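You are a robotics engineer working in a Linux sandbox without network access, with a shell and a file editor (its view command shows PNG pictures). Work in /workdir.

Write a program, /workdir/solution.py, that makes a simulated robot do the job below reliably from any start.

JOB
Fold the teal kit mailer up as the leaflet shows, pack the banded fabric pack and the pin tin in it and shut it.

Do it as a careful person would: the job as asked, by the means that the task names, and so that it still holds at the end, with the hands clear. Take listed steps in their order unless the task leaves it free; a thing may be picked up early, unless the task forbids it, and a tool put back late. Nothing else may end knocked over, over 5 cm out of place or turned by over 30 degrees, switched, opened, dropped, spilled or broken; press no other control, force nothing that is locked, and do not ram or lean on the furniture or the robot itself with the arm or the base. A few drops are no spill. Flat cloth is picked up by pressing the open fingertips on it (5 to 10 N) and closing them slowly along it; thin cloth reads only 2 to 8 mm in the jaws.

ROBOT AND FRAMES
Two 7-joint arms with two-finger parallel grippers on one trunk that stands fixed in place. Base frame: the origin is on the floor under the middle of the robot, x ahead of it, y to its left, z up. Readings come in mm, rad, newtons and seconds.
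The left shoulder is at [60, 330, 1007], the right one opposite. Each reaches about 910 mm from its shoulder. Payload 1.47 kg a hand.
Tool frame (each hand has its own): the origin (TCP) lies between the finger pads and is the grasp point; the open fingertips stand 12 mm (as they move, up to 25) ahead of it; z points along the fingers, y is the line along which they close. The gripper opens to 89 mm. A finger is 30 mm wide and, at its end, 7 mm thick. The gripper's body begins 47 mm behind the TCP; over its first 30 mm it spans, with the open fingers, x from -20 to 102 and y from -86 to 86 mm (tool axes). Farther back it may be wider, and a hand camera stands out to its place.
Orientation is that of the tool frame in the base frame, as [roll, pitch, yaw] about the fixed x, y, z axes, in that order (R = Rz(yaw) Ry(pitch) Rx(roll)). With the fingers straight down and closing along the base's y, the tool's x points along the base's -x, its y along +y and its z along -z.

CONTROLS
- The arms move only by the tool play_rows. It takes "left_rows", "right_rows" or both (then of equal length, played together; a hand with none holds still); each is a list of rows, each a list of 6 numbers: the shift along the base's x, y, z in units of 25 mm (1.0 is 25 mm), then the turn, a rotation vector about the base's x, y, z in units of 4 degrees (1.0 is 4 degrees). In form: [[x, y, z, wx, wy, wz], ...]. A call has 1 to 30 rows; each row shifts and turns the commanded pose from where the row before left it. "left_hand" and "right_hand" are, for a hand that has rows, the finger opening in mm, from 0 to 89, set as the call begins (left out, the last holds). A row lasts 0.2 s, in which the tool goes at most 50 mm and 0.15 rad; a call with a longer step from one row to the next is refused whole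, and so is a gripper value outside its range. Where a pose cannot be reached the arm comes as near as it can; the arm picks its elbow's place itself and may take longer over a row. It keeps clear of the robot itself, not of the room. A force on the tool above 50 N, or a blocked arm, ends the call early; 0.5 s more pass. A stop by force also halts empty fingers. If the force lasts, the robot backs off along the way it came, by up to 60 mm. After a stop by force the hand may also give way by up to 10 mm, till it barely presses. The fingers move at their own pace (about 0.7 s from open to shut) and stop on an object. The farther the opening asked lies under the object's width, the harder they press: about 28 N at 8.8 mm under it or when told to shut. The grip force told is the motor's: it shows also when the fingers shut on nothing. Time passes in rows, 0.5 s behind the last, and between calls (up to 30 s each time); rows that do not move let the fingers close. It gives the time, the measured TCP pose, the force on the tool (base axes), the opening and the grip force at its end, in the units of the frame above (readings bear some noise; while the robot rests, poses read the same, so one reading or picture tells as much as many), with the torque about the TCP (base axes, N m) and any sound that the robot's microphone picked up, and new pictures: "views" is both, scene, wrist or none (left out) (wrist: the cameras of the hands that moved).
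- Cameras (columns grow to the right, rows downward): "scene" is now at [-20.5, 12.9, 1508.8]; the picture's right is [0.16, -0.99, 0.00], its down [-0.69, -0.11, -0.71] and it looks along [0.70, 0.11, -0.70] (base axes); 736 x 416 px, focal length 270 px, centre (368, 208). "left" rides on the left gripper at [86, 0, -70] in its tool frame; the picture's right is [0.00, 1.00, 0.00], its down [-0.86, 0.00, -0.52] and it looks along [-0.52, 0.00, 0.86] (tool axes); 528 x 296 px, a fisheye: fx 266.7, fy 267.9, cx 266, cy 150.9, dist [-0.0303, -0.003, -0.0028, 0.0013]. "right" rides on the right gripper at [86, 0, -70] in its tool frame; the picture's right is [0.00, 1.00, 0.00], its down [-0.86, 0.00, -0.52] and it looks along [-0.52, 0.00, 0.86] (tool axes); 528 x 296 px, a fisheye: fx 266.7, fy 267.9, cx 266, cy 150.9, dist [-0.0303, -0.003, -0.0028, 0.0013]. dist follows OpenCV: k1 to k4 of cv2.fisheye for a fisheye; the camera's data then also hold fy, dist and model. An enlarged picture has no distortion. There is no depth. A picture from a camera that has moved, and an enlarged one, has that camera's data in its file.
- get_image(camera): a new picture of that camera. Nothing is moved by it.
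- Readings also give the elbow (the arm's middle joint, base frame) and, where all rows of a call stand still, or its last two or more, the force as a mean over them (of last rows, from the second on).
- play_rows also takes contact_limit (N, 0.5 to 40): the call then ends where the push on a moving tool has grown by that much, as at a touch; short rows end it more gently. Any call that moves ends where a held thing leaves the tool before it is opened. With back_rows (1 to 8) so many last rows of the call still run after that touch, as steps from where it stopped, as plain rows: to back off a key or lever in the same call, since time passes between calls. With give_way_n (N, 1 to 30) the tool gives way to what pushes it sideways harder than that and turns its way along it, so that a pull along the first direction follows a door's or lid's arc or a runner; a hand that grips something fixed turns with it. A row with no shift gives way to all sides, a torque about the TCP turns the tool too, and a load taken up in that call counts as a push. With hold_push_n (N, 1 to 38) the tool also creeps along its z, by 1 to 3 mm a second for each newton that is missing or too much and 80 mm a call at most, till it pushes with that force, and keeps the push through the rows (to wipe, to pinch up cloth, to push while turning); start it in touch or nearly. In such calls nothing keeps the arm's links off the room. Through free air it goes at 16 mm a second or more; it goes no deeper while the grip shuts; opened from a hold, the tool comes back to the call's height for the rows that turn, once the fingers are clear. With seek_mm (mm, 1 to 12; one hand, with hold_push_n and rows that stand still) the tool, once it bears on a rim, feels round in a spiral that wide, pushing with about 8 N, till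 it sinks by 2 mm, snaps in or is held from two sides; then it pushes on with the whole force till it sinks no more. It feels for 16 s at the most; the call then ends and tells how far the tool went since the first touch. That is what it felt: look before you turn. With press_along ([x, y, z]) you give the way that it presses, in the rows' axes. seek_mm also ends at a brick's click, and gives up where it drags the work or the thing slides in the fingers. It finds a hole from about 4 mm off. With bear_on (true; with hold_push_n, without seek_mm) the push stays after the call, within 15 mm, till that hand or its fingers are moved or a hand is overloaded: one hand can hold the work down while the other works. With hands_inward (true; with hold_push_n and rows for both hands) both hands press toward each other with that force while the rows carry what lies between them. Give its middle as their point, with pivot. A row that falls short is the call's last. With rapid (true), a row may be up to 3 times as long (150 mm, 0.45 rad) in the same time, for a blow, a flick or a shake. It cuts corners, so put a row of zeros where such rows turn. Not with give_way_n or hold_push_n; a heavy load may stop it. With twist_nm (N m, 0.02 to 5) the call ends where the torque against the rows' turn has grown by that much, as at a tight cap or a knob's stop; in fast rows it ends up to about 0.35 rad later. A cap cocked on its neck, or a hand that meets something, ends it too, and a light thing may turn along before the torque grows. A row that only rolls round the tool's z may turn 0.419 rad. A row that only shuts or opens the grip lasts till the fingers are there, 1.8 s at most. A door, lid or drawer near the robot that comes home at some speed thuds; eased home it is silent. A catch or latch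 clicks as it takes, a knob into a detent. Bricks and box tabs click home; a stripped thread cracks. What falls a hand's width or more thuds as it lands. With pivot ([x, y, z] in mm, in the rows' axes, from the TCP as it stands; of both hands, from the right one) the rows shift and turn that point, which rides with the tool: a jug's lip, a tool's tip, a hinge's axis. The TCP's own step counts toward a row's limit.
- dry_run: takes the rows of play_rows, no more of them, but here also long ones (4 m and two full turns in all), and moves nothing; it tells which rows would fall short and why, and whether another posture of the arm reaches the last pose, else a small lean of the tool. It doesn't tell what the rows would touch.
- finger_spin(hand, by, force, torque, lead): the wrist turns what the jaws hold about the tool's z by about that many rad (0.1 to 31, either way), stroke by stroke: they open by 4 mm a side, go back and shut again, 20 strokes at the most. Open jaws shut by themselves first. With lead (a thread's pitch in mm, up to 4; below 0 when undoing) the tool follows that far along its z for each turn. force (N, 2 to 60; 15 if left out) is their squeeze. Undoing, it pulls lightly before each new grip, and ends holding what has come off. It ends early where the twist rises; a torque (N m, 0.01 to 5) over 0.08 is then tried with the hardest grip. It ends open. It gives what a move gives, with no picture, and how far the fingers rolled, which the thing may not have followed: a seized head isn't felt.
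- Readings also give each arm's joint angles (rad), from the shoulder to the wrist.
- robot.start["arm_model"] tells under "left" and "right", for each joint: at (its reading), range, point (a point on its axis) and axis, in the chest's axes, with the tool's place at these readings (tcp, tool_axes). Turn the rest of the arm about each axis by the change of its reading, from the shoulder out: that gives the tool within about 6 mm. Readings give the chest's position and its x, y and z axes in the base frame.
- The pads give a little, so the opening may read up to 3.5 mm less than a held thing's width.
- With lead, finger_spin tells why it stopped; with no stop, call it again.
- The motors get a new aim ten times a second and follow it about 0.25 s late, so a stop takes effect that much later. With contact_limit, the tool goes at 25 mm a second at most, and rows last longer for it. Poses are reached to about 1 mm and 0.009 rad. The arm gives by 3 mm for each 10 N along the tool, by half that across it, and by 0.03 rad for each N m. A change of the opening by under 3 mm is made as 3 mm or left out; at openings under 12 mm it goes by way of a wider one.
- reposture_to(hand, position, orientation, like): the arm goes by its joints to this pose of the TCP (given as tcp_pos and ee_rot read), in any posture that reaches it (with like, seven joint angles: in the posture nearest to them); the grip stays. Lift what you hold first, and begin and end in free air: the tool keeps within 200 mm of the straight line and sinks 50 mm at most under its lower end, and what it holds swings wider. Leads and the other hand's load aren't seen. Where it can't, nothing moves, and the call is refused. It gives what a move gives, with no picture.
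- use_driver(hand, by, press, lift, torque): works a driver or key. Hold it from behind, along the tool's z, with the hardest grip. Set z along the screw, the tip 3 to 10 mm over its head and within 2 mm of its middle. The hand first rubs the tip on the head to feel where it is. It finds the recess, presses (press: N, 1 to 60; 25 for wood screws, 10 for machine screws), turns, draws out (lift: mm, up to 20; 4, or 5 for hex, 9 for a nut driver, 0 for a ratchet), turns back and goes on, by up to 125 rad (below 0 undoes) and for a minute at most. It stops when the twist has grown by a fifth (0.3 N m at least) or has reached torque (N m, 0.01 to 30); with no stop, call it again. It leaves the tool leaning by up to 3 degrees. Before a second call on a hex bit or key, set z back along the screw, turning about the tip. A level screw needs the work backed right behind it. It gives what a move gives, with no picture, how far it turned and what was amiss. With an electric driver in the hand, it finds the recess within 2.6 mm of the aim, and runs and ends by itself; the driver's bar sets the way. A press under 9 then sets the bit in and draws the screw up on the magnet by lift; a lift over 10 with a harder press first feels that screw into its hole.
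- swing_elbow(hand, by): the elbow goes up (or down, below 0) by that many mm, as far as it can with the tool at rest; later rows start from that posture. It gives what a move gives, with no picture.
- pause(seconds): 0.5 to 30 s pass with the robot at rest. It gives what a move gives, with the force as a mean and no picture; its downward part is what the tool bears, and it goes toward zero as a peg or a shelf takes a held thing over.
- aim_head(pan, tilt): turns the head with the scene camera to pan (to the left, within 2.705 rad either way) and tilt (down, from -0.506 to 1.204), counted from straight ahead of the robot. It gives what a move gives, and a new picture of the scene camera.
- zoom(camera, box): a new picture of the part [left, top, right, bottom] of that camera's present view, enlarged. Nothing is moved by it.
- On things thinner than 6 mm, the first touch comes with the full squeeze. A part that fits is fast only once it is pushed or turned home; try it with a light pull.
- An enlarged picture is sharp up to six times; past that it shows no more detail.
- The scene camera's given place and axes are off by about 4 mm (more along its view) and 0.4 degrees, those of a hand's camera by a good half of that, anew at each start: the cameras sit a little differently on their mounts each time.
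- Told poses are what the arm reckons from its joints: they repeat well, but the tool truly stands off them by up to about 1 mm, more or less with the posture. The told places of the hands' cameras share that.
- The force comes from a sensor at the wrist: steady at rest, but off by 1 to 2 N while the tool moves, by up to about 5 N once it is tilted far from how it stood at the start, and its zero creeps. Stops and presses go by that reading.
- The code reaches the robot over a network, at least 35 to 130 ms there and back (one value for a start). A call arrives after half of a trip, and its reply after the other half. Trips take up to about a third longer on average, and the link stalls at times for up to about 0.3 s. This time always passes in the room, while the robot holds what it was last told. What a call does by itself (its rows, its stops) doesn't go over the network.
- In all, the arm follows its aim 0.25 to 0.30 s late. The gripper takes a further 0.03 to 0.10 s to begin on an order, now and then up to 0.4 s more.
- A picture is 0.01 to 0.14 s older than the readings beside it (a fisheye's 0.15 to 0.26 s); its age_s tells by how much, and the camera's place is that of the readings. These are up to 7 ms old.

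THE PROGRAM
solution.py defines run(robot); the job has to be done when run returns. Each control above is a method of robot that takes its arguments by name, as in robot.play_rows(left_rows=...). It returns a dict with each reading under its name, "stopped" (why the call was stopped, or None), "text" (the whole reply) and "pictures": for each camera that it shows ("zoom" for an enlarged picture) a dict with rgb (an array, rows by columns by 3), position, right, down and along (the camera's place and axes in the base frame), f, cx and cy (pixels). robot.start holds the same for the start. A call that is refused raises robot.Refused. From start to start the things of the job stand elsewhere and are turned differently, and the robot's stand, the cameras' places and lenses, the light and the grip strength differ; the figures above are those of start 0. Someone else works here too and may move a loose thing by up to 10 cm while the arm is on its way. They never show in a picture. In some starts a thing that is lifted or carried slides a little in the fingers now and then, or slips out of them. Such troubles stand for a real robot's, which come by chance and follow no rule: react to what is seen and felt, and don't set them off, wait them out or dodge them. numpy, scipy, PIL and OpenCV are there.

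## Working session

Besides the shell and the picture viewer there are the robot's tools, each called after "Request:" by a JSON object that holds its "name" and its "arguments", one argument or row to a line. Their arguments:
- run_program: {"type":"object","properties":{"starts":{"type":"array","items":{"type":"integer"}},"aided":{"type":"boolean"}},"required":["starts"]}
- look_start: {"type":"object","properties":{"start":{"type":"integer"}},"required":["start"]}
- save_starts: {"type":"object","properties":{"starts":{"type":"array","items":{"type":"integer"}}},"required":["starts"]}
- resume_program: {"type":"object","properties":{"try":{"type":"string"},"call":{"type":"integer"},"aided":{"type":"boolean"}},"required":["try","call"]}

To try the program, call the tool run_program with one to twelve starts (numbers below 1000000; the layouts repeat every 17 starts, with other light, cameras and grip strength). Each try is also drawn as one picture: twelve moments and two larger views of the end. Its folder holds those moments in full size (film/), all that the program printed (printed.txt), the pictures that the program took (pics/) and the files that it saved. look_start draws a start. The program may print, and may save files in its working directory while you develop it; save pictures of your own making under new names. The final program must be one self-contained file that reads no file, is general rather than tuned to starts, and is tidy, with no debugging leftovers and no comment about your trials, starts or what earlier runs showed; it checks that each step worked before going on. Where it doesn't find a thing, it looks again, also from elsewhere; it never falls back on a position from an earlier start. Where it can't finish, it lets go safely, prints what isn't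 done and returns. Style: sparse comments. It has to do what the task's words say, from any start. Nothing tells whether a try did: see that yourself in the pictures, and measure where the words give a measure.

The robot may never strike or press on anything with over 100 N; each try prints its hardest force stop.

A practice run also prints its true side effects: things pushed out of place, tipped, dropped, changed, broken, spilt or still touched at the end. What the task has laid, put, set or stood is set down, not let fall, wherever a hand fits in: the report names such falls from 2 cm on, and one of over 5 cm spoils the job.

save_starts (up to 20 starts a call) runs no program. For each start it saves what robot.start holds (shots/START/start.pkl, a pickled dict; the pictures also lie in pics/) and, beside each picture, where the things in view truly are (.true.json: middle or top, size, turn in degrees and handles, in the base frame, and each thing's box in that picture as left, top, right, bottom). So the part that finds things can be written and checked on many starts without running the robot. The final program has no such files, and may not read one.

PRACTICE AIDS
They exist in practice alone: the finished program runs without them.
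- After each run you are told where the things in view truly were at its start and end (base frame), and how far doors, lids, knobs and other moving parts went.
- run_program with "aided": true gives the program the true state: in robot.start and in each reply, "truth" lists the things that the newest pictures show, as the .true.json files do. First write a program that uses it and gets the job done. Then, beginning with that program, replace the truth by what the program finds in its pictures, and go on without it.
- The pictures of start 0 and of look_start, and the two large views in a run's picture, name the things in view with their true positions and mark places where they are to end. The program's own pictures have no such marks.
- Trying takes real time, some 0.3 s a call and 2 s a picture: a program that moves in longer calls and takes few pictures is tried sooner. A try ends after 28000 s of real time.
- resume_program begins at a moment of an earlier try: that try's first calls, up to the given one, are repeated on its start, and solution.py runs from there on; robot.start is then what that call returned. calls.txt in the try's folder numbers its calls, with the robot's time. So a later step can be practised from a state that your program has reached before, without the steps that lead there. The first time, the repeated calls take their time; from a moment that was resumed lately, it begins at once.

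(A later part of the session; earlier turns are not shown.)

Request:
{"name": "run_program", "arguments": {
  "starts": [1,2,3,5,6,7,10,12,14,15,16,21],
  "aided": true
}}

```text
start 1: the program ran to its end; ended at 790 s after 352 calls; force stops 0; side effects: none; picture: runs/049_start1/film.png
truly, at the start (base frame, mm): teal kit mailer middle [586.0, -32.0, 741.0], turned -64.0 degrees; banded fabric pack middle [571.0, 357.0, 749.0], turned 70.0 degrees; teal kit mailer inside top [589.0, -30.0, 743.0], turned -64.0 degrees; pin tin middle [608.0, -316.0, 749.0], turned -93.0 degrees; teal kit mailer front wall middle [507.0, -70.0, 741.0], turned to 0.0 degrees (shut 90.0, open 0.0); teal kit mailer right front ear middle [556.0, -169.0, 741.0], turned to -0.0 degrees (shut 90.0, open 0.0); teal kit mailer left inner wall middle [503.0, 138.0, 741.0], turned to 0.0 degrees (shut 90.0, open 0.0); teal kit mailer left wall top middle [518.0, 107.0, 741.0], turned to 0.0 degrees (shut 90.0, open 0.0); teal kit mailer left outer wall middle [533.0, 76.0, 741.0], turned to -0.0 degrees (shut 90.0, open 0.0); teal kit mailer left front ear middle [460.0, 29.0, 741.0], turned to -0.0 degrees (shut 90.0, open 0.0); teal kit mailer right outer wall middle [638.0, -140.0, 741.0], turned to -0.0 degrees (shut 90.0, open 0.0); teal kit mailer right wall top middle [654.0, -171.0, 741.0], turned to 0.0 degrees (shut 90.0, open 0.0); teal kit mailer left back ear middle [615.0, 105.0, 741.0], turned to 0.0 degrees (shut 90.0, open 0.0); teal kit mailer right inner wall middle [669.0, -202.0, 741.0], turned to 0.0 degrees (shut 90.0, open 0.0); teal kit mailer back wall middle [665.0, 7.0, 741.0], turned to -0.0 degrees (shut 90.0, open 0.0); teal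 kit mailer right back ear middle [712.0, -93.0, 741.0], turned to 0.0 degrees (shut 90.0, open 0.0)
truly, at the end (base frame, mm): teal kit mailer middle [486.0, 0.0, 741.0], turned -90.0 degrees; banded fabric pack middle [490.0, 30.0, 752.0], turned 0.0 degrees; teal kit mailer inside top [490.0, 0.0, 743.0], turned -90.0 degrees; pin tin middle [486.0, -37.0, 752.0], turned 1.0 degrees; teal kit mailer right wall top middle [486.0, -86.0, 804.0], turned to 92.9 degrees (shut 90.0, open 0.0); teal kit mailer left wall top middle [485.0, 85.0, 804.0], turned to 92.0 degrees (shut 90.0, open 0.0); teal kit mailer right front ear middle [454.0, -86.0, 772.0], turned to 89.5 degrees (shut 90.0, open 0.0); teal kit mailer left front ear middle [453.0, 85.0, 772.0], turned to 89.5 degrees (shut 90.0, open 0.0); teal kit mailer right outer wall middle [486.0, -89.0, 773.0], turned to 89.6 degrees (shut 90.0, open 0.0); teal kit mailer left outer wall middle [485.0, 88.0, 773.0], turned to 89.6 degrees (shut 90.0, open 0.0); teal kit mailer right inner wall middle [486.0, -82.0, 773.0], turned to 86.5 degrees (shut 90.0, open 0.0); teal kit mailer left inner wall middle [485.0, 81.0, 773.0], turned to 87.3 degrees (shut 90.0, open 0.0); teal kit mailer right lid wing middle [486.0, -75.0, 780.0], turned to 95.7 degrees (shut 90.0, open 0.0); teal kit mailer left lid wing middle [486.0, 73.0, 781.0], turned to 99.9 degrees (shut 90.0, open 0.0); teal kit mailer right back ear middle [517.0, -85.0, 771.0], turned to 89.5 degrees (shut 90.0, open 0.0); teal kit mailer left back ear middle [516.0, 85.0, 771.0], turned to 89.5 degrees (shut 90.0, open 0.0)
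truly, parts that move: teal kit mailer front wall turns from 90 (shut) to 0 (open) degrees: 0 at the start, 0 to 137.3 on the way, 89.2 at the end; teal kit mailer right front ear turns from 90 (shut) to 0 (open) degrees: -0 at the start, -5 to 152.8 on the way, 89.5 at the end; teal kit mailer left inner wall turns from 90 (shut) to 0 (open) degrees: 0 at the start, 0 to 107.6 on the way, 87.3 at the end; teal kit mailer left wall top turns from 90 (shut) to 0 (open) degrees: 0 at the start, 0 to 93.7 on the way, 92 at the end; teal kit mailer left outer wall turns from 90 (shut) to 0 (open) degrees: -0 at the start, -0 to 90.4 on the way, 89.6 at the end; teal kit mailer left front ear turns from 90 (shut) to 0 (open) degrees: -0 at the start, -5 to 153.1 on the way, 89.5 at the end; teal kit mailer right outer wall turns from 90 (shut) to 0 (open) degrees: -0 at the start, -0.3 to 90.4 on the way, 89.6 at the end; teal kit mailer right wall top turns from 90 (shut) to 0 (open) degrees: 0 at the start, -0.6 to 99.6 on the way, 92.9 at the end
The mailer is folded, packed and shut.

start 2: the program ran to its end; ended at 628 s after 272 calls; force stops 0; side effects: none; picture: runs/049_start2/film.png
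truly, at the start (base frame, mm): teal kit mailer middle [534.0, -6.0, 741.0], turned -121.0 degrees; banded fabric pack middle [571.0, 269.0, 749.0], turned -20.0 degrees; teal kit mailer inside top [538.0, -8.0, 743.0], turned -121.0 degrees; pin tin middle [629.0, -307.0, 749.0], turned -73.0 degrees; teal kit mailer left front ear middle [516.0, 133.0, 741.0], turned to -0.0 degrees (shut 90.0, open 0.0); teal kit mailer right inner wall middle [437.0, -168.0, 741.0], turned to 0.0 degrees (shut 90.0, open 0.0); teal kit mailer right wall top middle [455.0, -139.0, 741.0], turned to 0.0 degrees (shut 90.0, open 0.0); teal kit mailer front wall middle [459.0, 39.0, 741.0], turned to 0.0 degrees (shut 90.0, open 0.0); teal kit mailer right outer wall middle [472.0, -109.0, 741.0], turned to -0.0 degrees (shut 90.0, open 0.0); teal kit mailer right back ear middle [552.0, -145.0, 741.0], turned to 0.0 degrees (shut 90.0, open 0.0); teal kit mailer left outer wall middle [596.0, 97.0, 741.0], turned to -0.0 degrees (shut 90.0, open 0.0); teal kit mailer left wall top middle [614.0, 127.0, 741.0], turned to 0.0 degrees (shut 90.0, open 0.0); teal kit mailer right front ear middle [403.0, -56.0, 741.0], turned to -0.0 degrees (shut 90.0, open 0.0); teal kit mailer left inner wall middle [631.0, 156.0, 741.0], turned to 0.0 degrees (shut 90.0, open 0.0); teal kit mailer right lid wing middle [633.0, -182.0, 741.0], turned to 0.0 degrees (shut 90.0, open 0.0); teal kit mailer back wall middle [610.0, -51.0, 741.0], turned to -0.0 degrees (shut 90.0, open 0.0)
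truly, at the end (base frame, mm): teal kit mailer middle [479.0, -4.0, 741.0], turned -90.0 degrees; banded fabric pack middle [479.0, 469.0, 749.0], turned -120.0 degrees; teal kit mailer inside top [483.0, -4.0, 743.0], turned -90.0 degrees; pin tin middle [477.0, -470.0, 749.0], turned -60.0 degrees; teal kit mailer right inner wall middle [478.0, -193.0, 742.0], turned to 0.4 degrees (shut 90.0, open 0.0); teal kit mailer left wall top middle [480.0, 133.0, 786.0], turned to 40.5 degrees (shut 90.0, open 0.0); teal kit mailer left inner wall middle [479.0, 108.0, 807.0], turned to 64.4 degrees (shut 90.0, open 0.0); teal kit mailer right lid wing middle [546.0, -105.0, 859.0], turned to 0.7 degrees (shut 90.0, open 0.0); teal kit mailer right wall top middle [478.0, -159.0, 742.0], turned to 0.5 degrees (shut 90.0, open 0.0); teal kit mailer left lid wing middle [547.0, 96.0, 859.0], turned to 1.1 degrees (shut 90.0, open 0.0); teal kit mailer right front ear middle [442.0, -93.0, 775.0], turned to 80.4 degrees (shut 90.0, open 0.0); teal kit mailer left outer wall middle [479.0, 108.0, 762.0], turned to 40.3 degrees (shut 90.0, open 0.0); teal kit mailer right outer wall middle [478.0, -124.0, 742.0], turned to 0.1 degrees (shut 90.0, open 0.0); teal kit mailer left front ear middle [443.0, 85.0, 775.0], turned to 81.4 degrees (shut 90.0, open 0.0); teal kit mailer right back ear middle [513.0, -93.0, 774.0], turned to 80.4 degrees (shut 90.0, open 0.0); teal kit mailer left back ear middle [514.0, 85.0, 774.0], turned to 79.2 degrees (shut 90.0, open 0.0)
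truly, parts that move: teal kit mailer left front ear turns from 90 (shut) to 0 (open) degrees: -0 at the start, -5.3 to 155 on the way, 81.4 at the end; teal kit mailer right inner wall turns from 90 (shut) to 0 (open) degrees: 0 at the start, 0 to 3.4 on the way, 0.4 at the end; teal kit mailer right wall top turns from 90 (shut) to 0 (open) degrees: 0 at the start, -0.6 to 3.9 on the way, 0.5 at the end; teal kit mailer front wall turns from 90 (shut) to 0 (open) degrees: 0 at the start, 0 to 137.4 on the way, 82.2 at the end; teal kit mailer right outer wall turns from 90 (shut) to 0 (open) degrees: -0 at the start, -0.3 to 2.3 on the way, 0.1 at the end; teal kit mailer right back ear turns from 90 (shut) to 0 (open) degrees: 0 at the start, -40.1 to 154.3 on the way, 80.4 at the end; teal kit mailer left outer wall turns from 90 (shut) to 0 (open) degrees: -0 at the start, -0.1 to 90.4 on the way, 40.3 at the end; teal kit mailer left wall top turns from 90 (shut) to 0 (open) degrees: 0 at the start, 0 to 76.7 on the way, 40.5 at the end
Trouble: the tabs of the left wall do not click home
Trouble: the left wall does not roll over
Trouble: the left wall does not roll over
Not done: roll the left wall over, roll the right wall over, pack the fabric pack, pack the pin tin, fold the left wing, fold the right wing, fold the tuck flap, shut the lid

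start 3: the program ran to its end; ended at 848 s after 376 calls; force stops 2, the hardest at 50 N; side effects: none; picture: runs/049_start3/film.png
truly, at the start (base frame, mm): teal kit mailer middle [577.0, 17.0, 741.0], turned -139.0 degrees; banded fabric pack middle [586.0, 312.0, 749.0], turned -56.0 degrees; teal kit mailer inside top [579.0, 14.0, 743.0], turned -139.0 degrees; pin tin middle [617.0, -327.0, 749.0], turned -86.0 degrees; teal kit mailer front wall middle [520.0, 83.0, 741.0], turned to 0.0 degrees (shut 90.0, open 0.0); teal kit mailer right front ear middle [437.0, 11.0, 741.0], turned to -0.0 degrees (shut 90.0, open 0.0); teal kit mailer left front ear middle [604.0, 154.0, 741.0], turned to -0.0 degrees (shut 90.0, open 0.0); teal kit mailer right inner wall middle [433.0, -106.0, 741.0], turned to 0.0 degrees (shut 90.0, open 0.0); teal kit mailer right wall top middle [459.0, -84.0, 741.0], turned to 0.0 degrees (shut 90.0, open 0.0); teal kit mailer right back ear middle [550.0, -121.0, 741.0], turned to 0.0 degrees (shut 90.0, open 0.0); teal kit mailer right outer wall middle [486.0, -61.0, 741.0], turned to -0.0 degrees (shut 90.0, open 0.0); teal kit mailer left outer wall middle [668.0, 95.0, 741.0], turned to -0.0 degrees (shut 90.0, open 0.0); teal kit mailer right lid wing middle [614.0, -181.0, 741.0], turned to 0.0 degrees (shut 90.0, open 0.0); teal kit mailer left wall top middle [694.0, 118.0, 741.0], turned to 0.0 degrees (shut 90.0, open 0.0); teal kit mailer left inner wall middle [720.0, 140.0, 741.0], turned to 0.0 degrees (shut 90.0, open 0.0); teal kit mailer back wall middle [634.0, -50.0, 741.0], turned to -0.0 degrees (shut 90.0, open 0.0)
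truly, at the end (base frame, mm): teal kit mailer middle [481.0, 0.0, 741.0], turned -88.0 degrees; banded fabric pack middle [485.0, 31.0, 752.0], turned -178.0 degrees; teal kit mailer inside top [485.0, 0.0, 743.0], turned -88.0 degrees; pin tin middle [484.0, -36.0, 752.0], turned 2.0 degrees; teal kit mailer left wall top middle [478.0, 85.0, 805.0], turned to 87.8 degrees (shut 90.0, open 0.0); teal kit mailer right wall top middle [483.0, -85.0, 804.0], turned to 92.9 degrees (shut 90.0, open 0.0); teal kit mailer right front ear middle [451.0, -86.0, 772.0], turned to 89.5 degrees (shut 90.0, open 0.0); teal kit mailer left front ear middle [447.0, 84.0, 772.0], turned to 89.5 degrees (shut 90.0, open 0.0); teal kit mailer left outer wall middle [478.0, 88.0, 773.0], turned to 89.6 degrees (shut 90.0, open 0.0); teal kit mailer right outer wall middle [483.0, -89.0, 773.0], turned to 89.6 degrees (shut 90.0, open 0.0); teal kit mailer left inner wall middle [479.0, 81.0, 774.0], turned to 91.5 degrees (shut 90.0, open 0.0); teal kit mailer right inner wall middle [483.0, -82.0, 773.0], turned to 86.5 degrees (shut 90.0, open 0.0); teal kit mailer left lid wing middle [479.0, 73.0, 781.0], turned to 99.0 degrees (shut 90.0, open 0.0); teal kit mailer right lid wing middle [483.0, -74.0, 781.0], turned to 97.0 degrees (shut 90.0, open 0.0); teal kit mailer left back ear middle [509.0, 86.0, 771.0], turned to 89.5 degrees (shut 90.0, open 0.0); teal kit mailer right back ear middle [514.0, -84.0, 771.0], turned to 89.5 degrees (shut 90.0, open 0.0)
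truly, parts that move: teal kit mailer front wall turns from 90 (shut) to 0 (open) degrees: 0 at the start, 0 to 137.8 on the way, 89.2 at the end; teal kit mailer right front ear turns from 90 (shut) to 0 (open) degrees: -0 at the start, -6.1 to 155.4 on the way, 89.5 at the end; teal kit mailer left front ear turns from 90 (shut) to 0 (open) degrees: -0 at the start, -6.1 to 153.2 on the way, 89.5 at the end; teal kit mailer right inner wall turns from 90 (shut) to 0 (open) degrees: 0 at the start, 0 to 106.3 on the way, 86.5 at the end; teal kit mailer right wall top turns from 90 (shut) to 0 (open) degrees: 0 at the start, -0.6 to 99.5 on the way, 92.9 at the end; teal kit mailer right back ear turns from 90 (shut) to 0 (open) degrees: 0 at the start, -39.6 to 150.8 on the way, 89.5 at the end; teal kit mailer right outer wall turns from 90 (shut) to 0 (open) degrees: -0 at the start, -0.1 to 90.4 on the way, 89.6 at the end; teal kit mailer left outer wall turns from 90 (shut) to 0 (open) degrees: -0 at the start, -0.1 to 90.5 on the way, 89.6 at the end
Trouble: stopped in row 5 (right hand): the force on the tool passed its limit at 50 N (the readings are from after the stop); the commanded pose is now the measured one
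Trouble: stopped in row 7 (right hand): the force on the tool passed its limit at 50 N (the readings are from after the stop); the commanded pose is now the measured one
The mailer is folded, packed and shut.

start 5: the program ran to its end; ended at 885 s after 379 calls; force stops 0; side effects: none; picture: runs/049_start5/film.png
truly, at the start (base frame, mm): teal kit mailer middle [589.0, -87.0, 741.0], turned -25.0 degrees; banded fabric pack middle [559.0, 241.0, 749.0], turned -134.0 degrees; teal kit mailer inside top [591.0, -83.0, 743.0], turned -25.0 degrees; pin tin middle [611.0, -330.0, 749.0], turned -91.0 degrees; teal kit mailer front wall middle [553.0, -167.0, 741.0], turned to 0.0 degrees (shut 90.0, open 0.0); teal kit mailer right front ear middle [653.0, -211.0, 741.0], turned to -0.0 degrees (shut 90.0, open 0.0); teal kit mailer left front ear middle [453.0, -120.0, 741.0], turned to -0.0 degrees (shut 90.0, open 0.0); teal kit mailer left back ear middle [525.0, 37.0, 741.0], turned to 0.0 degrees (shut 90.0, open 0.0); teal kit mailer left inner wall middle [417.0, -8.0, 741.0], turned to 0.0 degrees (shut 90.0, open 0.0); teal kit mailer left wall top middle [448.0, -23.0, 741.0], turned to 0.0 degrees (shut 90.0, open 0.0); teal kit mailer left lid wing middle [571.0, 114.0, 741.0], turned to 0.0 degrees (shut 90.0, open 0.0); teal kit mailer left outer wall middle [480.0, -37.0, 741.0], turned to -0.0 degrees (shut 90.0, open 0.0); teal kit mailer back wall middle [626.0, -7.0, 741.0], turned to -0.0 degrees (shut 90.0, open 0.0); teal kit mailer right outer wall middle [698.0, -137.0, 741.0], turned to -0.0 degrees (shut 90.0, open 0.0); teal kit mailer lid middle [662.0, 72.0, 741.0], turned to -0.0 degrees (shut 90.0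, open 0.0); teal kit mailer right wall top middle [730.0, -151.0, 741.0], turned to 0.0 degrees (shut 90.0, open 0.0)
truly, at the end (base frame, mm): teal kit mailer middle [479.0, 2.0, 741.0], turned -90.0 degrees; banded fabric pack middle [481.0, 33.0, 752.0], turned -180.0 degrees; teal kit mailer inside top [483.0, 2.0, 743.0], turned -90.0 degrees; pin tin middle [482.0, -34.0, 752.0], turned 0.0 degrees; teal kit mailer left wall top middle [479.0, 87.0, 804.0], turned to 92.3 degrees (shut 90.0, open 0.0); teal kit mailer right wall top middle [479.0, -84.0, 804.0], turned to 93.0 degrees (shut 90.0, open 0.0); teal kit mailer left front ear middle [448.0, 87.0, 772.0], turned to 89.5 degrees (shut 90.0, open 0.0); teal kit mailer left outer wall middle [479.0, 90.0, 773.0], turned to 89.6 degrees (shut 90.0, open 0.0); teal kit mailer right front ear middle [448.0, -84.0, 772.0], turned to 89.5 degrees (shut 90.0, open 0.0); teal kit mailer right outer wall middle [479.0, -87.0, 773.0], turned to 89.6 degrees (shut 90.0, open 0.0); teal kit mailer left inner wall middle [479.0, 83.0, 773.0], turned to 87.0 degrees (shut 90.0, open 0.0); teal kit mailer left lid wing middle [480.0, 75.0, 781.0], turned to 98.5 degrees (shut 90.0, open 0.0); teal kit mailer right inner wall middle [479.0, -80.0, 773.0], turned to 86.3 degrees (shut 90.0, open 0.0); teal kit mailer right lid wing middle [479.0, -73.0, 781.0], turned to 96.9 degrees (shut 90.0, open 0.0); teal kit mailer left back ear middle [510.0, 87.0, 771.0], turned to 89.5 degrees (shut 90.0, open 0.0); teal kit mailer right back ear middle [510.0, -84.0, 771.0], turned to 89.5 degrees (shut 90.0, open 0.0)
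truly, parts that move: teal kit mailer front wall turns from 90 (shut) to 0 (open) degrees: 0 at the start, 0 to 137.8 on the way, 89.3 at the end; teal kit mailer right front ear turns from 90 (shut) to 0 (open) degrees: -0 at the start, -6 to 152.4 on the way, 89.5 at the end; teal kit mailer left front ear turns from 90 (shut) to 0 (open) degrees: -0 at the start, -6 to 153.6 on the way, 89.5 at the end; teal kit mailer left back ear turns from 90 (shut) to 0 (open) degrees: 0 at the start, -40.8 to 154.1 on the way, 89.5 at the end; teal kit mailer left inner wall turns from 90 (shut) to 0 (open) degrees: 0 at the start, 0 to 110 on the way, 87 at the end; teal kit mailer left wall top turns from 90 (shut) to 0 (open) degrees: 0 at the start, -0.1 to 94 on the way, 92.3 at the end; teal kit mailer left lid wing turns from 90 (shut) to 0 (open) degrees: 0 at the start, -0.3 to 165.5 on the way, 98.5 at the end; teal kit mailer left outer wall turns from 90 (shut) to 0 (open) degrees: -0 at the start, -0 to 90.4 on the way, 89.6 at the end
Trouble: the pin tin is not in the fingers
The mailer is folded, packed and shut.

start 6: the program ran to its end; ended at 940 s after 402 calls; force stops 0; side effects: none; picture: runs/049_start6/film.png
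truly, at the start (base frame, mm): teal kit mailer middle [565.0, 63.0, 741.0], turned -11.0 degrees; banded fabric pack middle [563.0, 439.0, 749.0], turned 153.0 degrees; teal kit mailer inside top [566.0, 67.0, 743.0], turned -11.0 degrees; pin tin middle [619.0, -189.0, 749.0], turned -76.0 degrees; teal kit mailer left front ear middle [441.0, -1.0, 741.0], turned to -0.0 degrees (shut 90.0, open 0.0); teal kit mailer front wall middle [548.0, -23.0, 741.0], turned to 0.0 degrees (shut 90.0, open 0.0); teal kit mailer left outer wall middle [447.0, 86.0, 741.0], turned to -0.0 degrees (shut 90.0, open 0.0); teal kit mailer left lid wing middle [500.0, 254.0, 741.0], turned to 0.0 degrees (shut 90.0, open 0.0); teal kit mailer left wall top middle [413.0, 93.0, 741.0], turned to -0.0 degrees (shut 90.0, open 0.0); teal kit mailer left back ear middle [474.0, 169.0, 741.0], turned to 0.0 degrees (shut 90.0, open 0.0); teal kit mailer right front ear middle [656.0, -43.0, 741.0], turned to -0.0 degrees (shut 90.0, open 0.0); teal kit mailer left inner wall middle [379.0, 99.0, 741.0], turned to -0.0 degrees (shut 90.0, open 0.0); teal kit mailer lid middle [599.0, 234.0, 741.0], turned to -0.0 degrees (shut 90.0, open 0.0); teal kit mailer back wall middle [582.0, 149.0, 741.0], turned to -0.0 degrees (shut 90.0, open 0.0); teal kit mailer right outer wall middle [683.0, 40.0, 741.0], turned to -0.0 degrees (shut 90.0, open 0.0); teal kit mailer tuck flap middle [614.0, 315.0, 741.0], turned to -0.0 degrees (shut 90.0, open 0.0)
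truly, at the end (base frame, mm): teal kit mailer middle [478.0, 1.0, 741.0], turned -90.0 degrees; banded fabric pack middle [482.0, 32.0, 752.0], turned 0.0 degrees; teal kit mailer inside top [482.0, 1.0, 743.0], turned -90.0 degrees; pin tin middle [478.0, -35.0, 752.0], turned 0.0 degrees; teal kit mailer left wall top middle [477.0, 86.0, 804.0], turned to 91.6 degrees (shut 90.0, open 0.0); teal kit mailer right wall top middle [478.0, -84.0, 804.0], turned to 92.8 degrees (shut 90.0, open 0.0); teal kit mailer left front ear middle [446.0, 86.0, 772.0], turned to 89.5 degrees (shut 90.0, open 0.0); teal kit mailer right front ear middle [446.0, -84.0, 772.0], turned to 89.5 degrees (shut 90.0, open 0.0); teal kit mailer left outer wall middle [477.0, 90.0, 773.0], turned to 89.6 degrees (shut 90.0, open 0.0); teal kit mailer right outer wall middle [478.0, -87.0, 773.0], turned to 89.6 degrees (shut 90.0, open 0.0); teal kit mailer left inner wall middle [477.0, 83.0, 773.0], turned to 87.8 degrees (shut 90.0, open 0.0); teal kit mailer right inner wall middle [478.0, -80.0, 773.0], turned to 86.5 degrees (shut 90.0, open 0.0); teal kit mailer left lid wing middle [478.0, 74.0, 781.0], turned to 99.2 degrees (shut 90.0, open 0.0); teal kit mailer right lid wing middle [479.0, -73.0, 780.0], turned to 97.9 degrees (shut 90.0, open 0.0); teal kit mailer left back ear middle [508.0, 86.0, 771.0], turned to 89.5 degrees (shut 90.0, open 0.0); teal kit mailer right back ear middle [509.0, -84.0, 771.0], turned to 89.5 degrees (shut 90.0, open 0.0)
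truly, parts that move: teal kit mailer left front ear turns from 90 (shut) to 0 (open) degrees: -0 at the start, -3.8 to 153.8 on the way, 89.5 at the end; teal kit mailer front wall turns from 90 (shut) to 0 (open) degrees: 0 at the start, 0 to 136.6 on the way, 89.2 at the end; teal kit mailer left outer wall turns from 90 (shut) to 0 (open) degrees: -0 at the start, -0.1 to 90.4 on the way, 89.6 at the end; teal kit mailer left lid wing turns from 90 (shut) to 0 (open) degrees: 0 at the start, 0 to 165.7 on the way, 99.2 at the end; teal kit mailer left wall top turns from 90 (shut) to 0 (open) degrees: -0 at the start, -0 to 93.5 on the way, 91.6 at the end; teal kit mailer left back ear turns from 90 (shut) to 0 (open) degrees: 0 at the start, -41.4 to 153.5 on the way, 89.5 at the end; teal kit mailer right front ear turns from 90 (shut) to 0 (open) degrees: -0 at the start, -3.8 to 152.7 on the way, 89.5 at the end; teal kit mailer left inner wall turns from 90 (shut) to 0 (open) degrees: -0 at the start, -0 to 110.4 on the way, 87.8 at the end
Trouble: stopped in row 5 (left hand): the force on the tool changed by as much as was asked; the commanded pose now lies on the row's line, as far along as the tool got
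Trouble: the left wing does not stay folded
The mailer is folded, packed and shut.

start 7: the program ran to its end; ended at 863 s after 399 calls; force stops 0; side effects: none; picture: runs/049_start7/film.png
truly, at the start (base frame, mm): teal kit mailer middle [516.0, 34.0, 741.0], turned -117.0 degrees; banded fabric pack middle [550.0, 393.0, 749.0], turned -160.0 degrees; teal kit mailer inside top [520.0, 33.0, 743.0], turned -117.0 degrees; pin tin middle [610.0, -235.0, 749.0], turned -65.0 degrees; teal kit mailer left front ear middle [488.0, 171.0, 741.0], turned to -0.0 degrees (shut 90.0, open 0.0); teal kit mailer left outer wall middle [570.0, 142.0, 741.0], turned to -0.0 degrees (shut 90.0, open 0.0); teal kit mailer left wall top middle [586.0, 173.0, 741.0], turned to 0.0 degrees (shut 90.0, open 0.0); teal kit mailer left inner wall middle [601.0, 203.0, 741.0], turned to 0.0 degrees (shut 90.0, open 0.0); teal kit mailer front wall middle [438.0, 74.0, 741.0], turned to 0.0 degrees (shut 90.0, open 0.0); teal kit mailer left back ear middle [643.0, 94.0, 741.0], turned to 0.0 degrees (shut 90.0, open 0.0); teal kit mailer right front ear middle [390.0, -25.0, 741.0], turned to -0.0 degrees (shut 90.0, open 0.0); teal kit mailer back wall middle [595.0, -5.0, 741.0], turned to -0.0 degrees (shut 90.0, open 0.0); teal kit mailer right outer wall middle [462.0, -73.0, 741.0], turned to -0.0 degrees (shut 90.0, open 0.0); teal kit mailer left lid wing middle [717.0, 45.0, 741.0], turned to 0.0 degrees (shut 90.0, open 0.0); teal kit mailer right wall top middle [447.0, -104.0, 741.0], turned to 0.0 degrees (shut 90.0, open 0.0)
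truly, at the end (base frame, mm): teal kit mailer middle [517.0, 106.0, 741.0], turned -81.0 degrees; banded fabric pack middle [518.0, 128.0, 752.0], turned -171.0 degrees; teal kit mailer inside top [521.0, 106.0, 743.0], turned -81.0 degrees; pin tin middle [531.0, 54.0, 752.0], turned 5.0 degrees; teal kit mailer left lid wing middle [541.0, 186.0, 861.0], turned to 93.7 degrees (shut 90.0, open 0.0); teal kit mailer left wall top middle [503.0, 190.0, 805.0], turned to 87.7 degrees (shut 90.0, open 0.0); teal kit mailer left front ear middle [472.0, 185.0, 772.0], turned to 89.5 degrees (shut 90.0, open 0.0); teal kit mailer left outer wall middle [503.0, 193.0, 773.0], turned to 89.6 degrees (shut 90.0, open 0.0); teal kit mailer left inner wall middle [504.0, 186.0, 774.0], turned to 91.7 degrees (shut 90.0, open 0.0); teal kit mailer tuck flap middle [558.0, 112.0, 930.0], turned to 57.8 degrees (shut 90.0, open 0.0); teal kit mailer left back ear middle [534.0, 195.0, 771.0], turned to 89.5 degrees (shut 90.0, open 0.0); teal kit mailer lid middle [576.0, 115.0, 859.0], turned to -4.9 degrees (shut 90.0, open 0.0); teal kit mailer front wall middle [461.0, 97.0, 773.0], turned to 89.6 degrees (shut 90.0, open 0.0); teal kit mailer back wall middle [572.0, 115.0, 773.0], turned to 90.6 degrees (shut 90.0, open 0.0); teal kit mailer right lid wing middle [565.0, 39.0, 861.0], turned to 97.3 degrees (shut 90.0, open 0.0); teal kit mailer right wall top middle [530.0, 22.0, 804.0], turned to 91.4 degrees (shut 90.0, open 0.0)
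truly, parts that move: teal kit mailer left front ear turns from 90 (shut) to 0 (open) degrees: -0 at the start, -4.6 to 153.4 on the way, 89.5 at the end; teal kit mailer left outer wall turns from 90 (shut) to 0 (open) degrees: -0 at the start, -0.1 to 90.5 on the way, 89.6 at the end; teal kit mailer left wall top turns from 90 (shut) to 0 (open) degrees: 0 at the start, 0 to 89.9 on the way, 87.7 at the end; teal kit mailer left inner wall turns from 90 (shut) to 0 (open) degrees: 0 at the start, 0 to 108.4 on the way, 91.7 at the end; teal kit mailer front wall turns from 90 (shut) to 0 (open) degrees: 0 at the start, 0 to 137 on the way, 89.6 at the end; teal kit mailer left back ear turns from 90 (shut) to 0 (open) degrees: 0 at the start, -40.7 to 152.7 on the way, 89.5 at the end; teal kit mailer right front ear turns from 90 (shut) to 0 (open) degrees: -0 at the start, -4.6 to 152.8 on the way, 89.5 at the end; teal kit mailer back wall turns from 90 (shut) to 0 (open) degrees: -0 at the start, -0.1 to 150.9 on the way, 90.6 at the end
Trouble: stopped in row 6 (right hand): the held thing left the tool; the commanded pose is now the measured one
Trouble: the tuck flap does not stay folded
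Trouble: the tuck flap does not stay folded
Trouble: the tuck flap does not stay folded
Not done: fold the tuck flap, shut the lid

start 10: the program ran to its end; ended at 912 s after 393 calls; force stops 1, the hardest at 50 N; side effects: none; picture: runs/049_start10/film.png
truly, at the start (base frame, mm): teal kit mailer middle [604.0, -150.0, 741.0], turned -119.0 degrees; banded fabric pack middle [600.0, 136.0, 749.0], turned -69.0 degrees; teal kit mailer inside top [607.0, -152.0, 743.0], turned -119.0 degrees; pin tin middle [614.0, -425.0, 749.0], turned -80.0 degrees; teal kit mailer right front ear middle [474.0, -203.0, 741.0], turned to -0.0 degrees (shut 90.0, open 0.0); teal kit mailer right inner wall middle [511.0, -315.0, 741.0], turned to 0.0 degrees (shut 90.0, open 0.0); teal kit mailer right wall top middle [527.0, -285.0, 741.0], turned to 0.0 degrees (shut 90.0, open 0.0); teal kit mailer right outer wall middle [545.0, -255.0, 741.0], turned to -0.0 degrees (shut 90.0, open 0.0); teal kit mailer front wall middle [527.0, -107.0, 741.0], turned to 0.0 degrees (shut 90.0, open 0.0); teal kit mailer right back ear middle [625.0, -288.0, 741.0], turned to 0.0 degrees (shut 90.0, open 0.0); teal kit mailer left front ear middle [582.0, -12.0, 741.0], turned to -0.0 degrees (shut 90.0, open 0.0); teal kit mailer back wall middle [680.0, -193.0, 741.0], turned to -0.0 degrees (shut 90.0, open 0.0); teal kit mailer right lid wing middle [707.0, -323.0, 741.0], turned to 0.0 degrees (shut 90.0, open 0.0); teal kit mailer left outer wall middle [662.0, -46.0, 741.0], turned to -0.0 degrees (shut 90.0, open 0.0); teal kit mailer left wall top middle [680.0, -15.0, 741.0], turned to 0.0 degrees (shut 90.0, open 0.0); teal kit mailer left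 inner wall middle [696.0, 15.0, 741.0], turned to 0.0 degrees (shut 90.0, open 0.0)
truly, at the end (base frame, mm): teal kit mailer middle [482.0, 0.0, 741.0], turned -91.0 degrees; banded fabric pack middle [486.0, 31.0, 752.0], turned 178.0 degrees; teal kit mailer inside top [486.0, 0.0, 743.0], turned -91.0 degrees; pin tin middle [488.0, -37.0, 752.0], turned -1.0 degrees; teal kit mailer left wall top middle [484.0, 85.0, 805.0], turned to 86.4 degrees (shut 90.0, open 0.0); teal kit mailer right wall top middle [481.0, -85.0, 804.0], turned to 93.0 degrees (shut 90.0, open 0.0); teal kit mailer left front ear middle [452.0, 86.0, 772.0], turned to 89.5 degrees (shut 90.0, open 0.0); teal kit mailer right front ear middle [449.0, -85.0, 772.0], turned to 89.5 degrees (shut 90.0, open 0.0); teal kit mailer left outer wall middle [484.0, 89.0, 773.0], turned to 89.6 degrees (shut 90.0, open 0.0); teal kit mailer right outer wall middle [481.0, -89.0, 773.0], turned to 89.6 degrees (shut 90.0, open 0.0); teal kit mailer left inner wall middle [484.0, 81.0, 774.0], turned to 92.9 degrees (shut 90.0, open 0.0); teal kit mailer right inner wall middle [481.0, -81.0, 773.0], turned to 86.4 degrees (shut 90.0, open 0.0); teal kit mailer left lid wing middle [485.0, 73.0, 779.0], turned to 99.1 degrees (shut 90.0, open 0.0); teal kit mailer right lid wing middle [482.0, -74.0, 779.0], turned to 98.4 degrees (shut 90.0, open 0.0); teal kit mailer right back ear middle [512.0, -86.0, 771.0], turned to 89.5 degrees (shut 90.0, open 0.0); teal kit mailer left back ear middle [515.0, 85.0, 771.0], turned to 89.5 degrees (shut 90.0, open 0.0)
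truly, parts that move: teal kit mailer right front ear turns from 90 (shut) to 0 (open) degrees: -0 at the start, -13.7 to 151.7 on the way, 89.5 at the end; teal kit mailer right inner wall turns from 90 (shut) to 0 (open) degrees: 0 at the start, 0 to 106.9 on the way, 86.4 at the end; teal kit mailer right wall top turns from 90 (shut) to 0 (open) degrees: 0 at the start, -0.6 to 99.4 on the way, 93 at the end; teal kit mailer right outer wall turns from 90 (shut) to 0 (open) degrees: -0 at the start, -0.1 to 90.4 on the way, 89.6 at the end; teal kit mailer front wall turns from 90 (shut) to 0 (open) degrees: 0 at the start, 0 to 141.4 on the way, 89.2 at the end; teal kit mailer right back ear turns from 90 (shut) to 0 (open) degrees: 0 at the start, -40.8 to 153.3 on the way, 89.5 at the end; teal kit mailer left front ear turns from 90 (shut) to 0 (open) degrees: -0 at the start, -13.7 to 154.1 on the way, 89.5 at the end; teal kit mailer back wall turns from 90 (shut) to 0 (open) degrees: -0 at the start, -0.1 to 151 on the way, 91.1 at the end
Trouble: reposture_to was refused: it found no way there; nothing moved
Trouble: stopped in row 19 (left hand): the force on the tool passed its limit at 50 N (the readings are from after the stop); the commanded pose is now the measured one
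The mailer is folded, packed and shut.

start 12: the program ran to its end; ended at 807 s after 352 calls; force stops 0; side effects: none; picture: runs/049_start12/film.png
truly, at the start (base frame, mm): teal kit mailer middle [556.0, -22.0, 741.0], turned -105.0 degrees; banded fabric pack middle [550.0, 281.0, 749.0], turned 45.0 degrees; teal kit mailer inside top [560.0, -23.0, 743.0], turned -105.0 degrees; pin tin middle [628.0, -281.0, 749.0], turned -117.0 degrees; teal kit mailer left front ear middle [501.0, 107.0, 741.0], turned to -0.0 degrees (shut 90.0, open 0.0); teal kit mailer left wall top middle [597.0, 128.0, 741.0], turned to 0.0 degrees (shut 90.0, open 0.0); teal kit mailer left inner wall middle [606.0, 161.0, 741.0], turned to 0.0 degrees (shut 90.0, open 0.0); teal kit mailer left outer wall middle [587.0, 94.0, 741.0], turned to -0.0 degrees (shut 90.0, open 0.0); teal kit mailer front wall middle [472.0, 1.0, 741.0], turned to 0.0 degrees (shut 90.0, open 0.0); teal kit mailer left back ear middle [668.0, 62.0, 741.0], turned to 0.0 degrees (shut 90.0, open 0.0); teal kit mailer right front ear middle [444.0, -106.0, 741.0], turned to -0.0 degrees (shut 90.0, open 0.0); teal kit mailer back wall middle [641.0, -45.0, 741.0], turned to -0.0 degrees (shut 90.0, open 0.0); teal kit mailer right outer wall middle [525.0, -138.0, 741.0], turned to -0.0 degrees (shut 90.0, open 0.0)
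truly, at the end (base frame, mm): teal kit mailer middle [481.0, 0.0, 741.0], turned -90.0 degrees; banded fabric pack middle [486.0, 32.0, 752.0], turned 0.0 degrees; teal kit mailer inside top [485.0, 0.0, 743.0], turned -90.0 degrees; pin tin middle [486.0, -36.0, 752.0], turned 0.0 degrees; teal kit mailer left wall top middle [482.0, 85.0, 804.0], turned to 92.3 degrees (shut 90.0, open 0.0); teal kit mailer right wall top middle [481.0, -85.0, 804.0], turned to 93.0 degrees (shut 90.0, open 0.0); teal kit mailer left front ear middle [450.0, 85.0, 772.0], turned to 89.5 degrees (shut 90.0, open 0.0); teal kit mailer right front ear middle [449.0, -85.0, 772.0], turned to 89.5 degrees (shut 90.0, open 0.0); teal kit mailer left outer wall middle [482.0, 89.0, 773.0], turned to 89.6 degrees (shut 90.0, open 0.0); teal kit mailer right outer wall middle [481.0, -88.0, 773.0], turned to 89.6 degrees (shut 90.0, open 0.0); teal kit mailer left inner wall middle [482.0, 82.0, 773.0], turned to 87.0 degrees (shut 90.0, open 0.0); teal kit mailer right inner wall middle [481.0, -81.0, 773.0], turned to 86.4 degrees (shut 90.0, open 0.0); teal kit mailer left lid wing middle [482.0, 74.0, 780.0], turned to 98.2 degrees (shut 90.0, open 0.0); teal kit mailer right lid wing middle [482.0, -73.0, 780.0], turned to 98.2 degrees (shut 90.0, open 0.0); teal kit mailer left back ear middle [512.0, 85.0, 771.0], turned to 89.5 degrees (shut 90.0, open 0.0); teal kit mailer right back ear middle [512.0, -85.0, 771.0], turned to 89.5 degrees (shut 90.0, open 0.0)
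truly, parts that move: teal kit mailer left front ear turns from 90 (shut) to 0 (open) degrees: -0 at the start, -4.8 to 154.7 on the way, 89.5 at the end; teal kit mailer left wall top turns from 90 (shut) to 0 (open) degrees: 0 at the start, 0 to 97.6 on the way, 92.3 at the end; teal kit mailer left inner wall turns from 90 (shut) to 0 (open) degrees: 0 at the start, 0 to 108.6 on the way, 87 at the end; teal kit mailer left outer wall turns from 90 (shut) to 0 (open) degrees: -0 at the start, -0.1 to 90.4 on the way, 89.6 at the end; teal kit mailer front wall turns from 90 (shut) to 0 (open) degrees: 0 at the start, 0 to 137.2 on the way, 89.3 at the end; teal kit mailer left back ear turns from 90 (shut) to 0 (open) degrees: 0 at the start, -40.6 to 154.4 on the way, 89.5 at the end; teal kit mailer right front ear turns from 90 (shut) to 0 (open) degrees: -0 at the start, -4.8 to 153.7 on the way, 89.5 at the end; teal kit mailer back wall turns from 90 (shut) to 0 (open) degrees: -0 at the start, -0.1 to 150.8 on the way, 91.1 at the end
The mailer is folded, packed and shut.

start 14: the program ran to its end; ended at 958 s after 429 calls; force stops 0; side effects: none; picture: runs/049_start14/film.png
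truly, at the start (base frame, mm): teal kit mailer middle [645.0, 36.0, 741.0], turned 138.0 degrees; banded fabric pack middle [549.0, 347.0, 749.0], turned 62.0 degrees; teal kit mailer inside top [642.0, 33.0, 743.0], turned 138.0 degrees; pin tin middle [623.0, -282.0, 749.0], turned -79.0 degrees; teal kit mailer right inner wall middle [505.0, 163.0, 741.0], turned to 0.0 degrees (shut 90.0, open 0.0); teal kit mailer right wall top middle [530.0, 140.0, 741.0], turned to 0.0 degrees (shut 90.0, open 0.0); teal kit mailer right outer wall middle [556.0, 116.0, 741.0], turned to -0.0 degrees (shut 90.0, open 0.0); teal kit mailer right back ear middle [505.0, 46.0, 741.0], turned to 0.0 degrees (shut 90.0, open 0.0); teal kit mailer right front ear middle [622.0, 174.0, 741.0], turned to -0.0 degrees (shut 90.0, open 0.0); teal kit mailer right lid wing middle [453.0, -26.0, 741.0], turned to 0.0 degrees (shut 90.0, open 0.0); teal kit mailer back wall middle [585.0, -29.0, 741.0], turned to -0.0 degrees (shut 90.0, open 0.0); teal kit mailer front wall middle [704.0, 101.0, 741.0], turned to 0.0 degrees (shut 90.0, open 0.0)
truly, at the end (base frame, mm): teal kit mailer middle [478.0, -2.0, 741.0], turned -90.0 degrees; banded fabric pack middle [481.0, 29.0, 752.0], turned 0.0 degrees; teal kit mailer inside top [482.0, -2.0, 743.0], turned -90.0 degrees; pin tin middle [476.0, -38.0, 752.0], turned -1.0 degrees; teal kit mailer left lid wing middle [511.0, 80.0, 859.0], turned to 79.4 degrees (shut 90.0, open 0.0); teal kit mailer right lid wing middle [509.0, -75.0, 859.0], turned to 99.7 degrees (shut 90.0, open 0.0); teal kit mailer right wall top middle [477.0, -87.0, 804.0], turned to 92.8 degrees (shut 90.0, open 0.0); teal kit mailer left wall top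 middle [478.0, 84.0, 804.0], turned to 92.3 degrees (shut 90.0, open 0.0); teal kit mailer right front ear middle [445.0, -86.0, 772.0], turned to 89.5 degrees (shut 90.0, open 0.0); teal kit mailer right outer wall middle [477.0, -90.0, 773.0], turned to 89.6 degrees (shut 90.0, open 0.0); teal kit mailer left front ear middle [447.0, 84.0, 772.0], turned to 89.5 degrees (shut 90.0, open 0.0); teal kit mailer left outer wall middle [478.0, 87.0, 773.0], turned to 89.6 degrees (shut 90.0, open 0.0); teal kit mailer right inner wall middle [477.0, -83.0, 773.0], turned to 86.5 degrees (shut 90.0, open 0.0); teal kit mailer left inner wall middle [478.0, 80.0, 773.0], turned to 87.1 degrees (shut 90.0, open 0.0); teal kit mailer right back ear middle [508.0, -87.0, 772.0], turned to 89.5 degrees (shut 90.0, open 0.0); teal kit mailer left back ear middle [510.0, 83.0, 772.0], turned to 89.5 degrees (shut 90.0, open 0.0)
truly, parts that move: teal kit mailer right inner wall turns from 90 (shut) to 0 (open) degrees: 0 at the start, 0 to 108.9 on the way, 86.5 at the end; teal kit mailer right wall top turns from 90 (shut) to 0 (open) degrees: 0 at the start, -0.6 to 99.6 on the way, 92.8 at the end; teal kit mailer right outer wall turns from 90 (shut) to 0 (open) degrees: -0 at the start, -0.1 to 90.4 on the way, 89.6 at the end; teal kit mailer right back ear turns from 90 (shut) to 0 (open) degrees: 0 at the start, -41.1 to 154.3 on the way, 89.5 at the end; teal kit mailer right front ear turns from 90 (shut) to 0 (open) degrees: -0 at the start, -7.8 to 151.9 on the way, 89.5 at the end; teal kit mailer right lid wing turns from 90 (shut) to 0 (open) degrees: 0 at the start, 0 to 167.6 on the way, 99.7 at the end; teal kit mailer back wall turns from 90 (shut) to 0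 (open) degrees: -0 at the start, -0.2 to 151.2 on the way, 90 at the end; teal kit mailer front wall turns from 90 (shut) to 0 (open) degrees: 0 at the start, 0 to 138.6 on the way, 89.6 at the end
Trouble: the left wing does not stay folded
Trouble: the tuck flap does not stay folded
Trouble: the tuck flap is not in the fingers
Trouble: the tuck flap is not in the fingers
Not done: fold the tuck flap, shut the lid

start 15: the program ran to its end; ended at 816 s after 364 calls; force stops 0; side effects: none; picture: runs/049_start15/film.png
truly, at the start (base frame, mm): teal kit mailer middle [598.0, -109.0, 741.0], turned -28.0 degrees; banded fabric pack middle [574.0, 272.0, 749.0], turned 92.0 degrees; teal kit mailer inside top [599.0, -105.0, 743.0], turned -28.0 degrees; pin tin middle [645.0, -364.0, 749.0], turned -65.0 degrees; teal kit mailer left back ear middle [541.0, 19.0, 741.0], turned to 0.0 degrees (shut 90.0, open 0.0); teal kit mailer left inner wall middle [430.0, -20.0, 741.0], turned to 0.0 degrees (shut 90.0, open 0.0); teal kit mailer left lid wing middle [591.0, 92.0, 741.0], turned to 0.0 degrees (shut 90.0, open 0.0); teal kit mailer left wall top middle [461.0, -36.0, 741.0], turned to 0.0 degrees (shut 90.0, open 0.0); teal kit mailer left outer wall middle [491.0, -53.0, 741.0], turned to -0.0 degrees (shut 90.0, open 0.0); teal kit mailer left front ear middle [460.0, -134.0, 741.0], turned to -0.0 degrees (shut 90.0, open 0.0); teal kit mailer back wall middle [639.0, -31.0, 741.0], turned to -0.0 degrees (shut 90.0, open 0.0); teal kit mailer lid middle [679.0, 45.0, 741.0], turned to -0.0 degrees (shut 90.0, open 0.0); teal kit mailer front wall middle [556.0, -186.0, 741.0], turned to 0.0 degrees (shut 90.0, open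 0.0); teal kit mailer tuck flap middle [718.0, 118.0, 741.0], turned to -0.0 degrees (shut 90.0, open 0.0); teal kit mailer right front ear middle [654.0, -237.0, 741.0], turned to -0.0 degrees (shut 90.0, open 0.0); teal kit mailer right lid wing middle [768.0, -1.0, 741.0], turned to 0.0 degrees (shut 90.0, open 0.0)
truly, at the end (base frame, mm): teal kit mailer middle [480.0, 0.0, 741.0], turned -92.0 degrees; banded fabric pack middle [483.0, 31.0, 752.0], turned -2.0 degrees; teal kit mailer inside top [484.0, 0.0, 743.0], turned -92.0 degrees; pin tin middle [480.0, -36.0, 752.0], turned -2.0 degrees; teal kit mailer left wall top middle [482.0, 86.0, 804.0], turned to 91.9 degrees (shut 90.0, open 0.0); teal kit mailer right wall top middle [477.0, -85.0, 804.0], turned to 92.7 degrees (shut 90.0, open 0.0); teal kit mailer left front ear middle [450.0, 86.0, 772.0], turned to 89.5 degrees (shut 90.0, open 0.0); teal kit mailer right front ear middle [446.0, -84.0, 772.0], turned to 89.5 degrees (shut 90.0, open 0.0); teal kit mailer left outer wall middle [482.0, 89.0, 773.0], turned to 89.6 degrees (shut 90.0, open 0.0); teal kit mailer right outer wall middle [477.0, -88.0, 773.0], turned to 89.6 degrees (shut 90.0, open 0.0); teal kit mailer left lid wing middle [482.0, 78.0, 780.0], turned to 89.0 degrees (shut 90.0, open 0.0); teal kit mailer left inner wall middle [482.0, 82.0, 773.0], turned to 87.5 degrees (shut 90.0, open 0.0); teal kit mailer right inner wall middle [478.0, -81.0, 773.0], turned to 86.6 degrees (shut 90.0, open 0.0); teal kit mailer right lid wing middle [478.0, -74.0, 780.0], turned to 97.3 degrees (shut 90.0, open 0.0); teal kit mailer right back ear middle [508.0, -86.0, 771.0], turned to 89.5 degrees (shut 90.0, open 0.0); teal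 kit mailer left back ear middle [513.0, 85.0, 771.0], turned to 89.5 degrees (shut 90.0, open 0.0)
truly, parts that move: teal kit mailer left back ear turns from 90 (shut) to 0 (open) degrees: 0 at the start, -40.7 to 153.4 on the way, 89.5 at the end; teal kit mailer left inner wall turns from 90 (shut) to 0 (open) degrees: 0 at the start, -0.1 to 108.3 on the way, 87.5 at the end; teal kit mailer left lid wing turns from 90 (shut) to 0 (open) degrees: 0 at the start, -0.1 to 165.3 on the way, 89 at the end; teal kit mailer left wall top turns from 90 (shut) to 0 (open) degrees: 0 at the start, -0.1 to 93.9 on the way, 91.9 at the end; teal kit mailer left outer wall turns from 90 (shut) to 0 (open) degrees: -0 at the start, -0 to 90.4 on the way, 89.6 at the end; teal kit mailer left front ear turns from 90 (shut) to 0 (open) degrees: -0 at the start, -7.1 to 153.2 on the way, 89.5 at the end; teal kit mailer back wall turns from 90 (shut) to 0 (open) degrees: -0 at the start, -0.1 to 150.9 on the way, 91 at the end; teal kit mailer lid turns from 90 (shut) to 0 (open) degrees: -0 at the start, -1.7 to 89.9 on the way, 89.9 at the end
The mailer is folded, packed and shut.

start 16: the program ran to its end; ended at 794 s after 352 calls; force stops 0; side effects: none; picture: runs/049_start16/film.png
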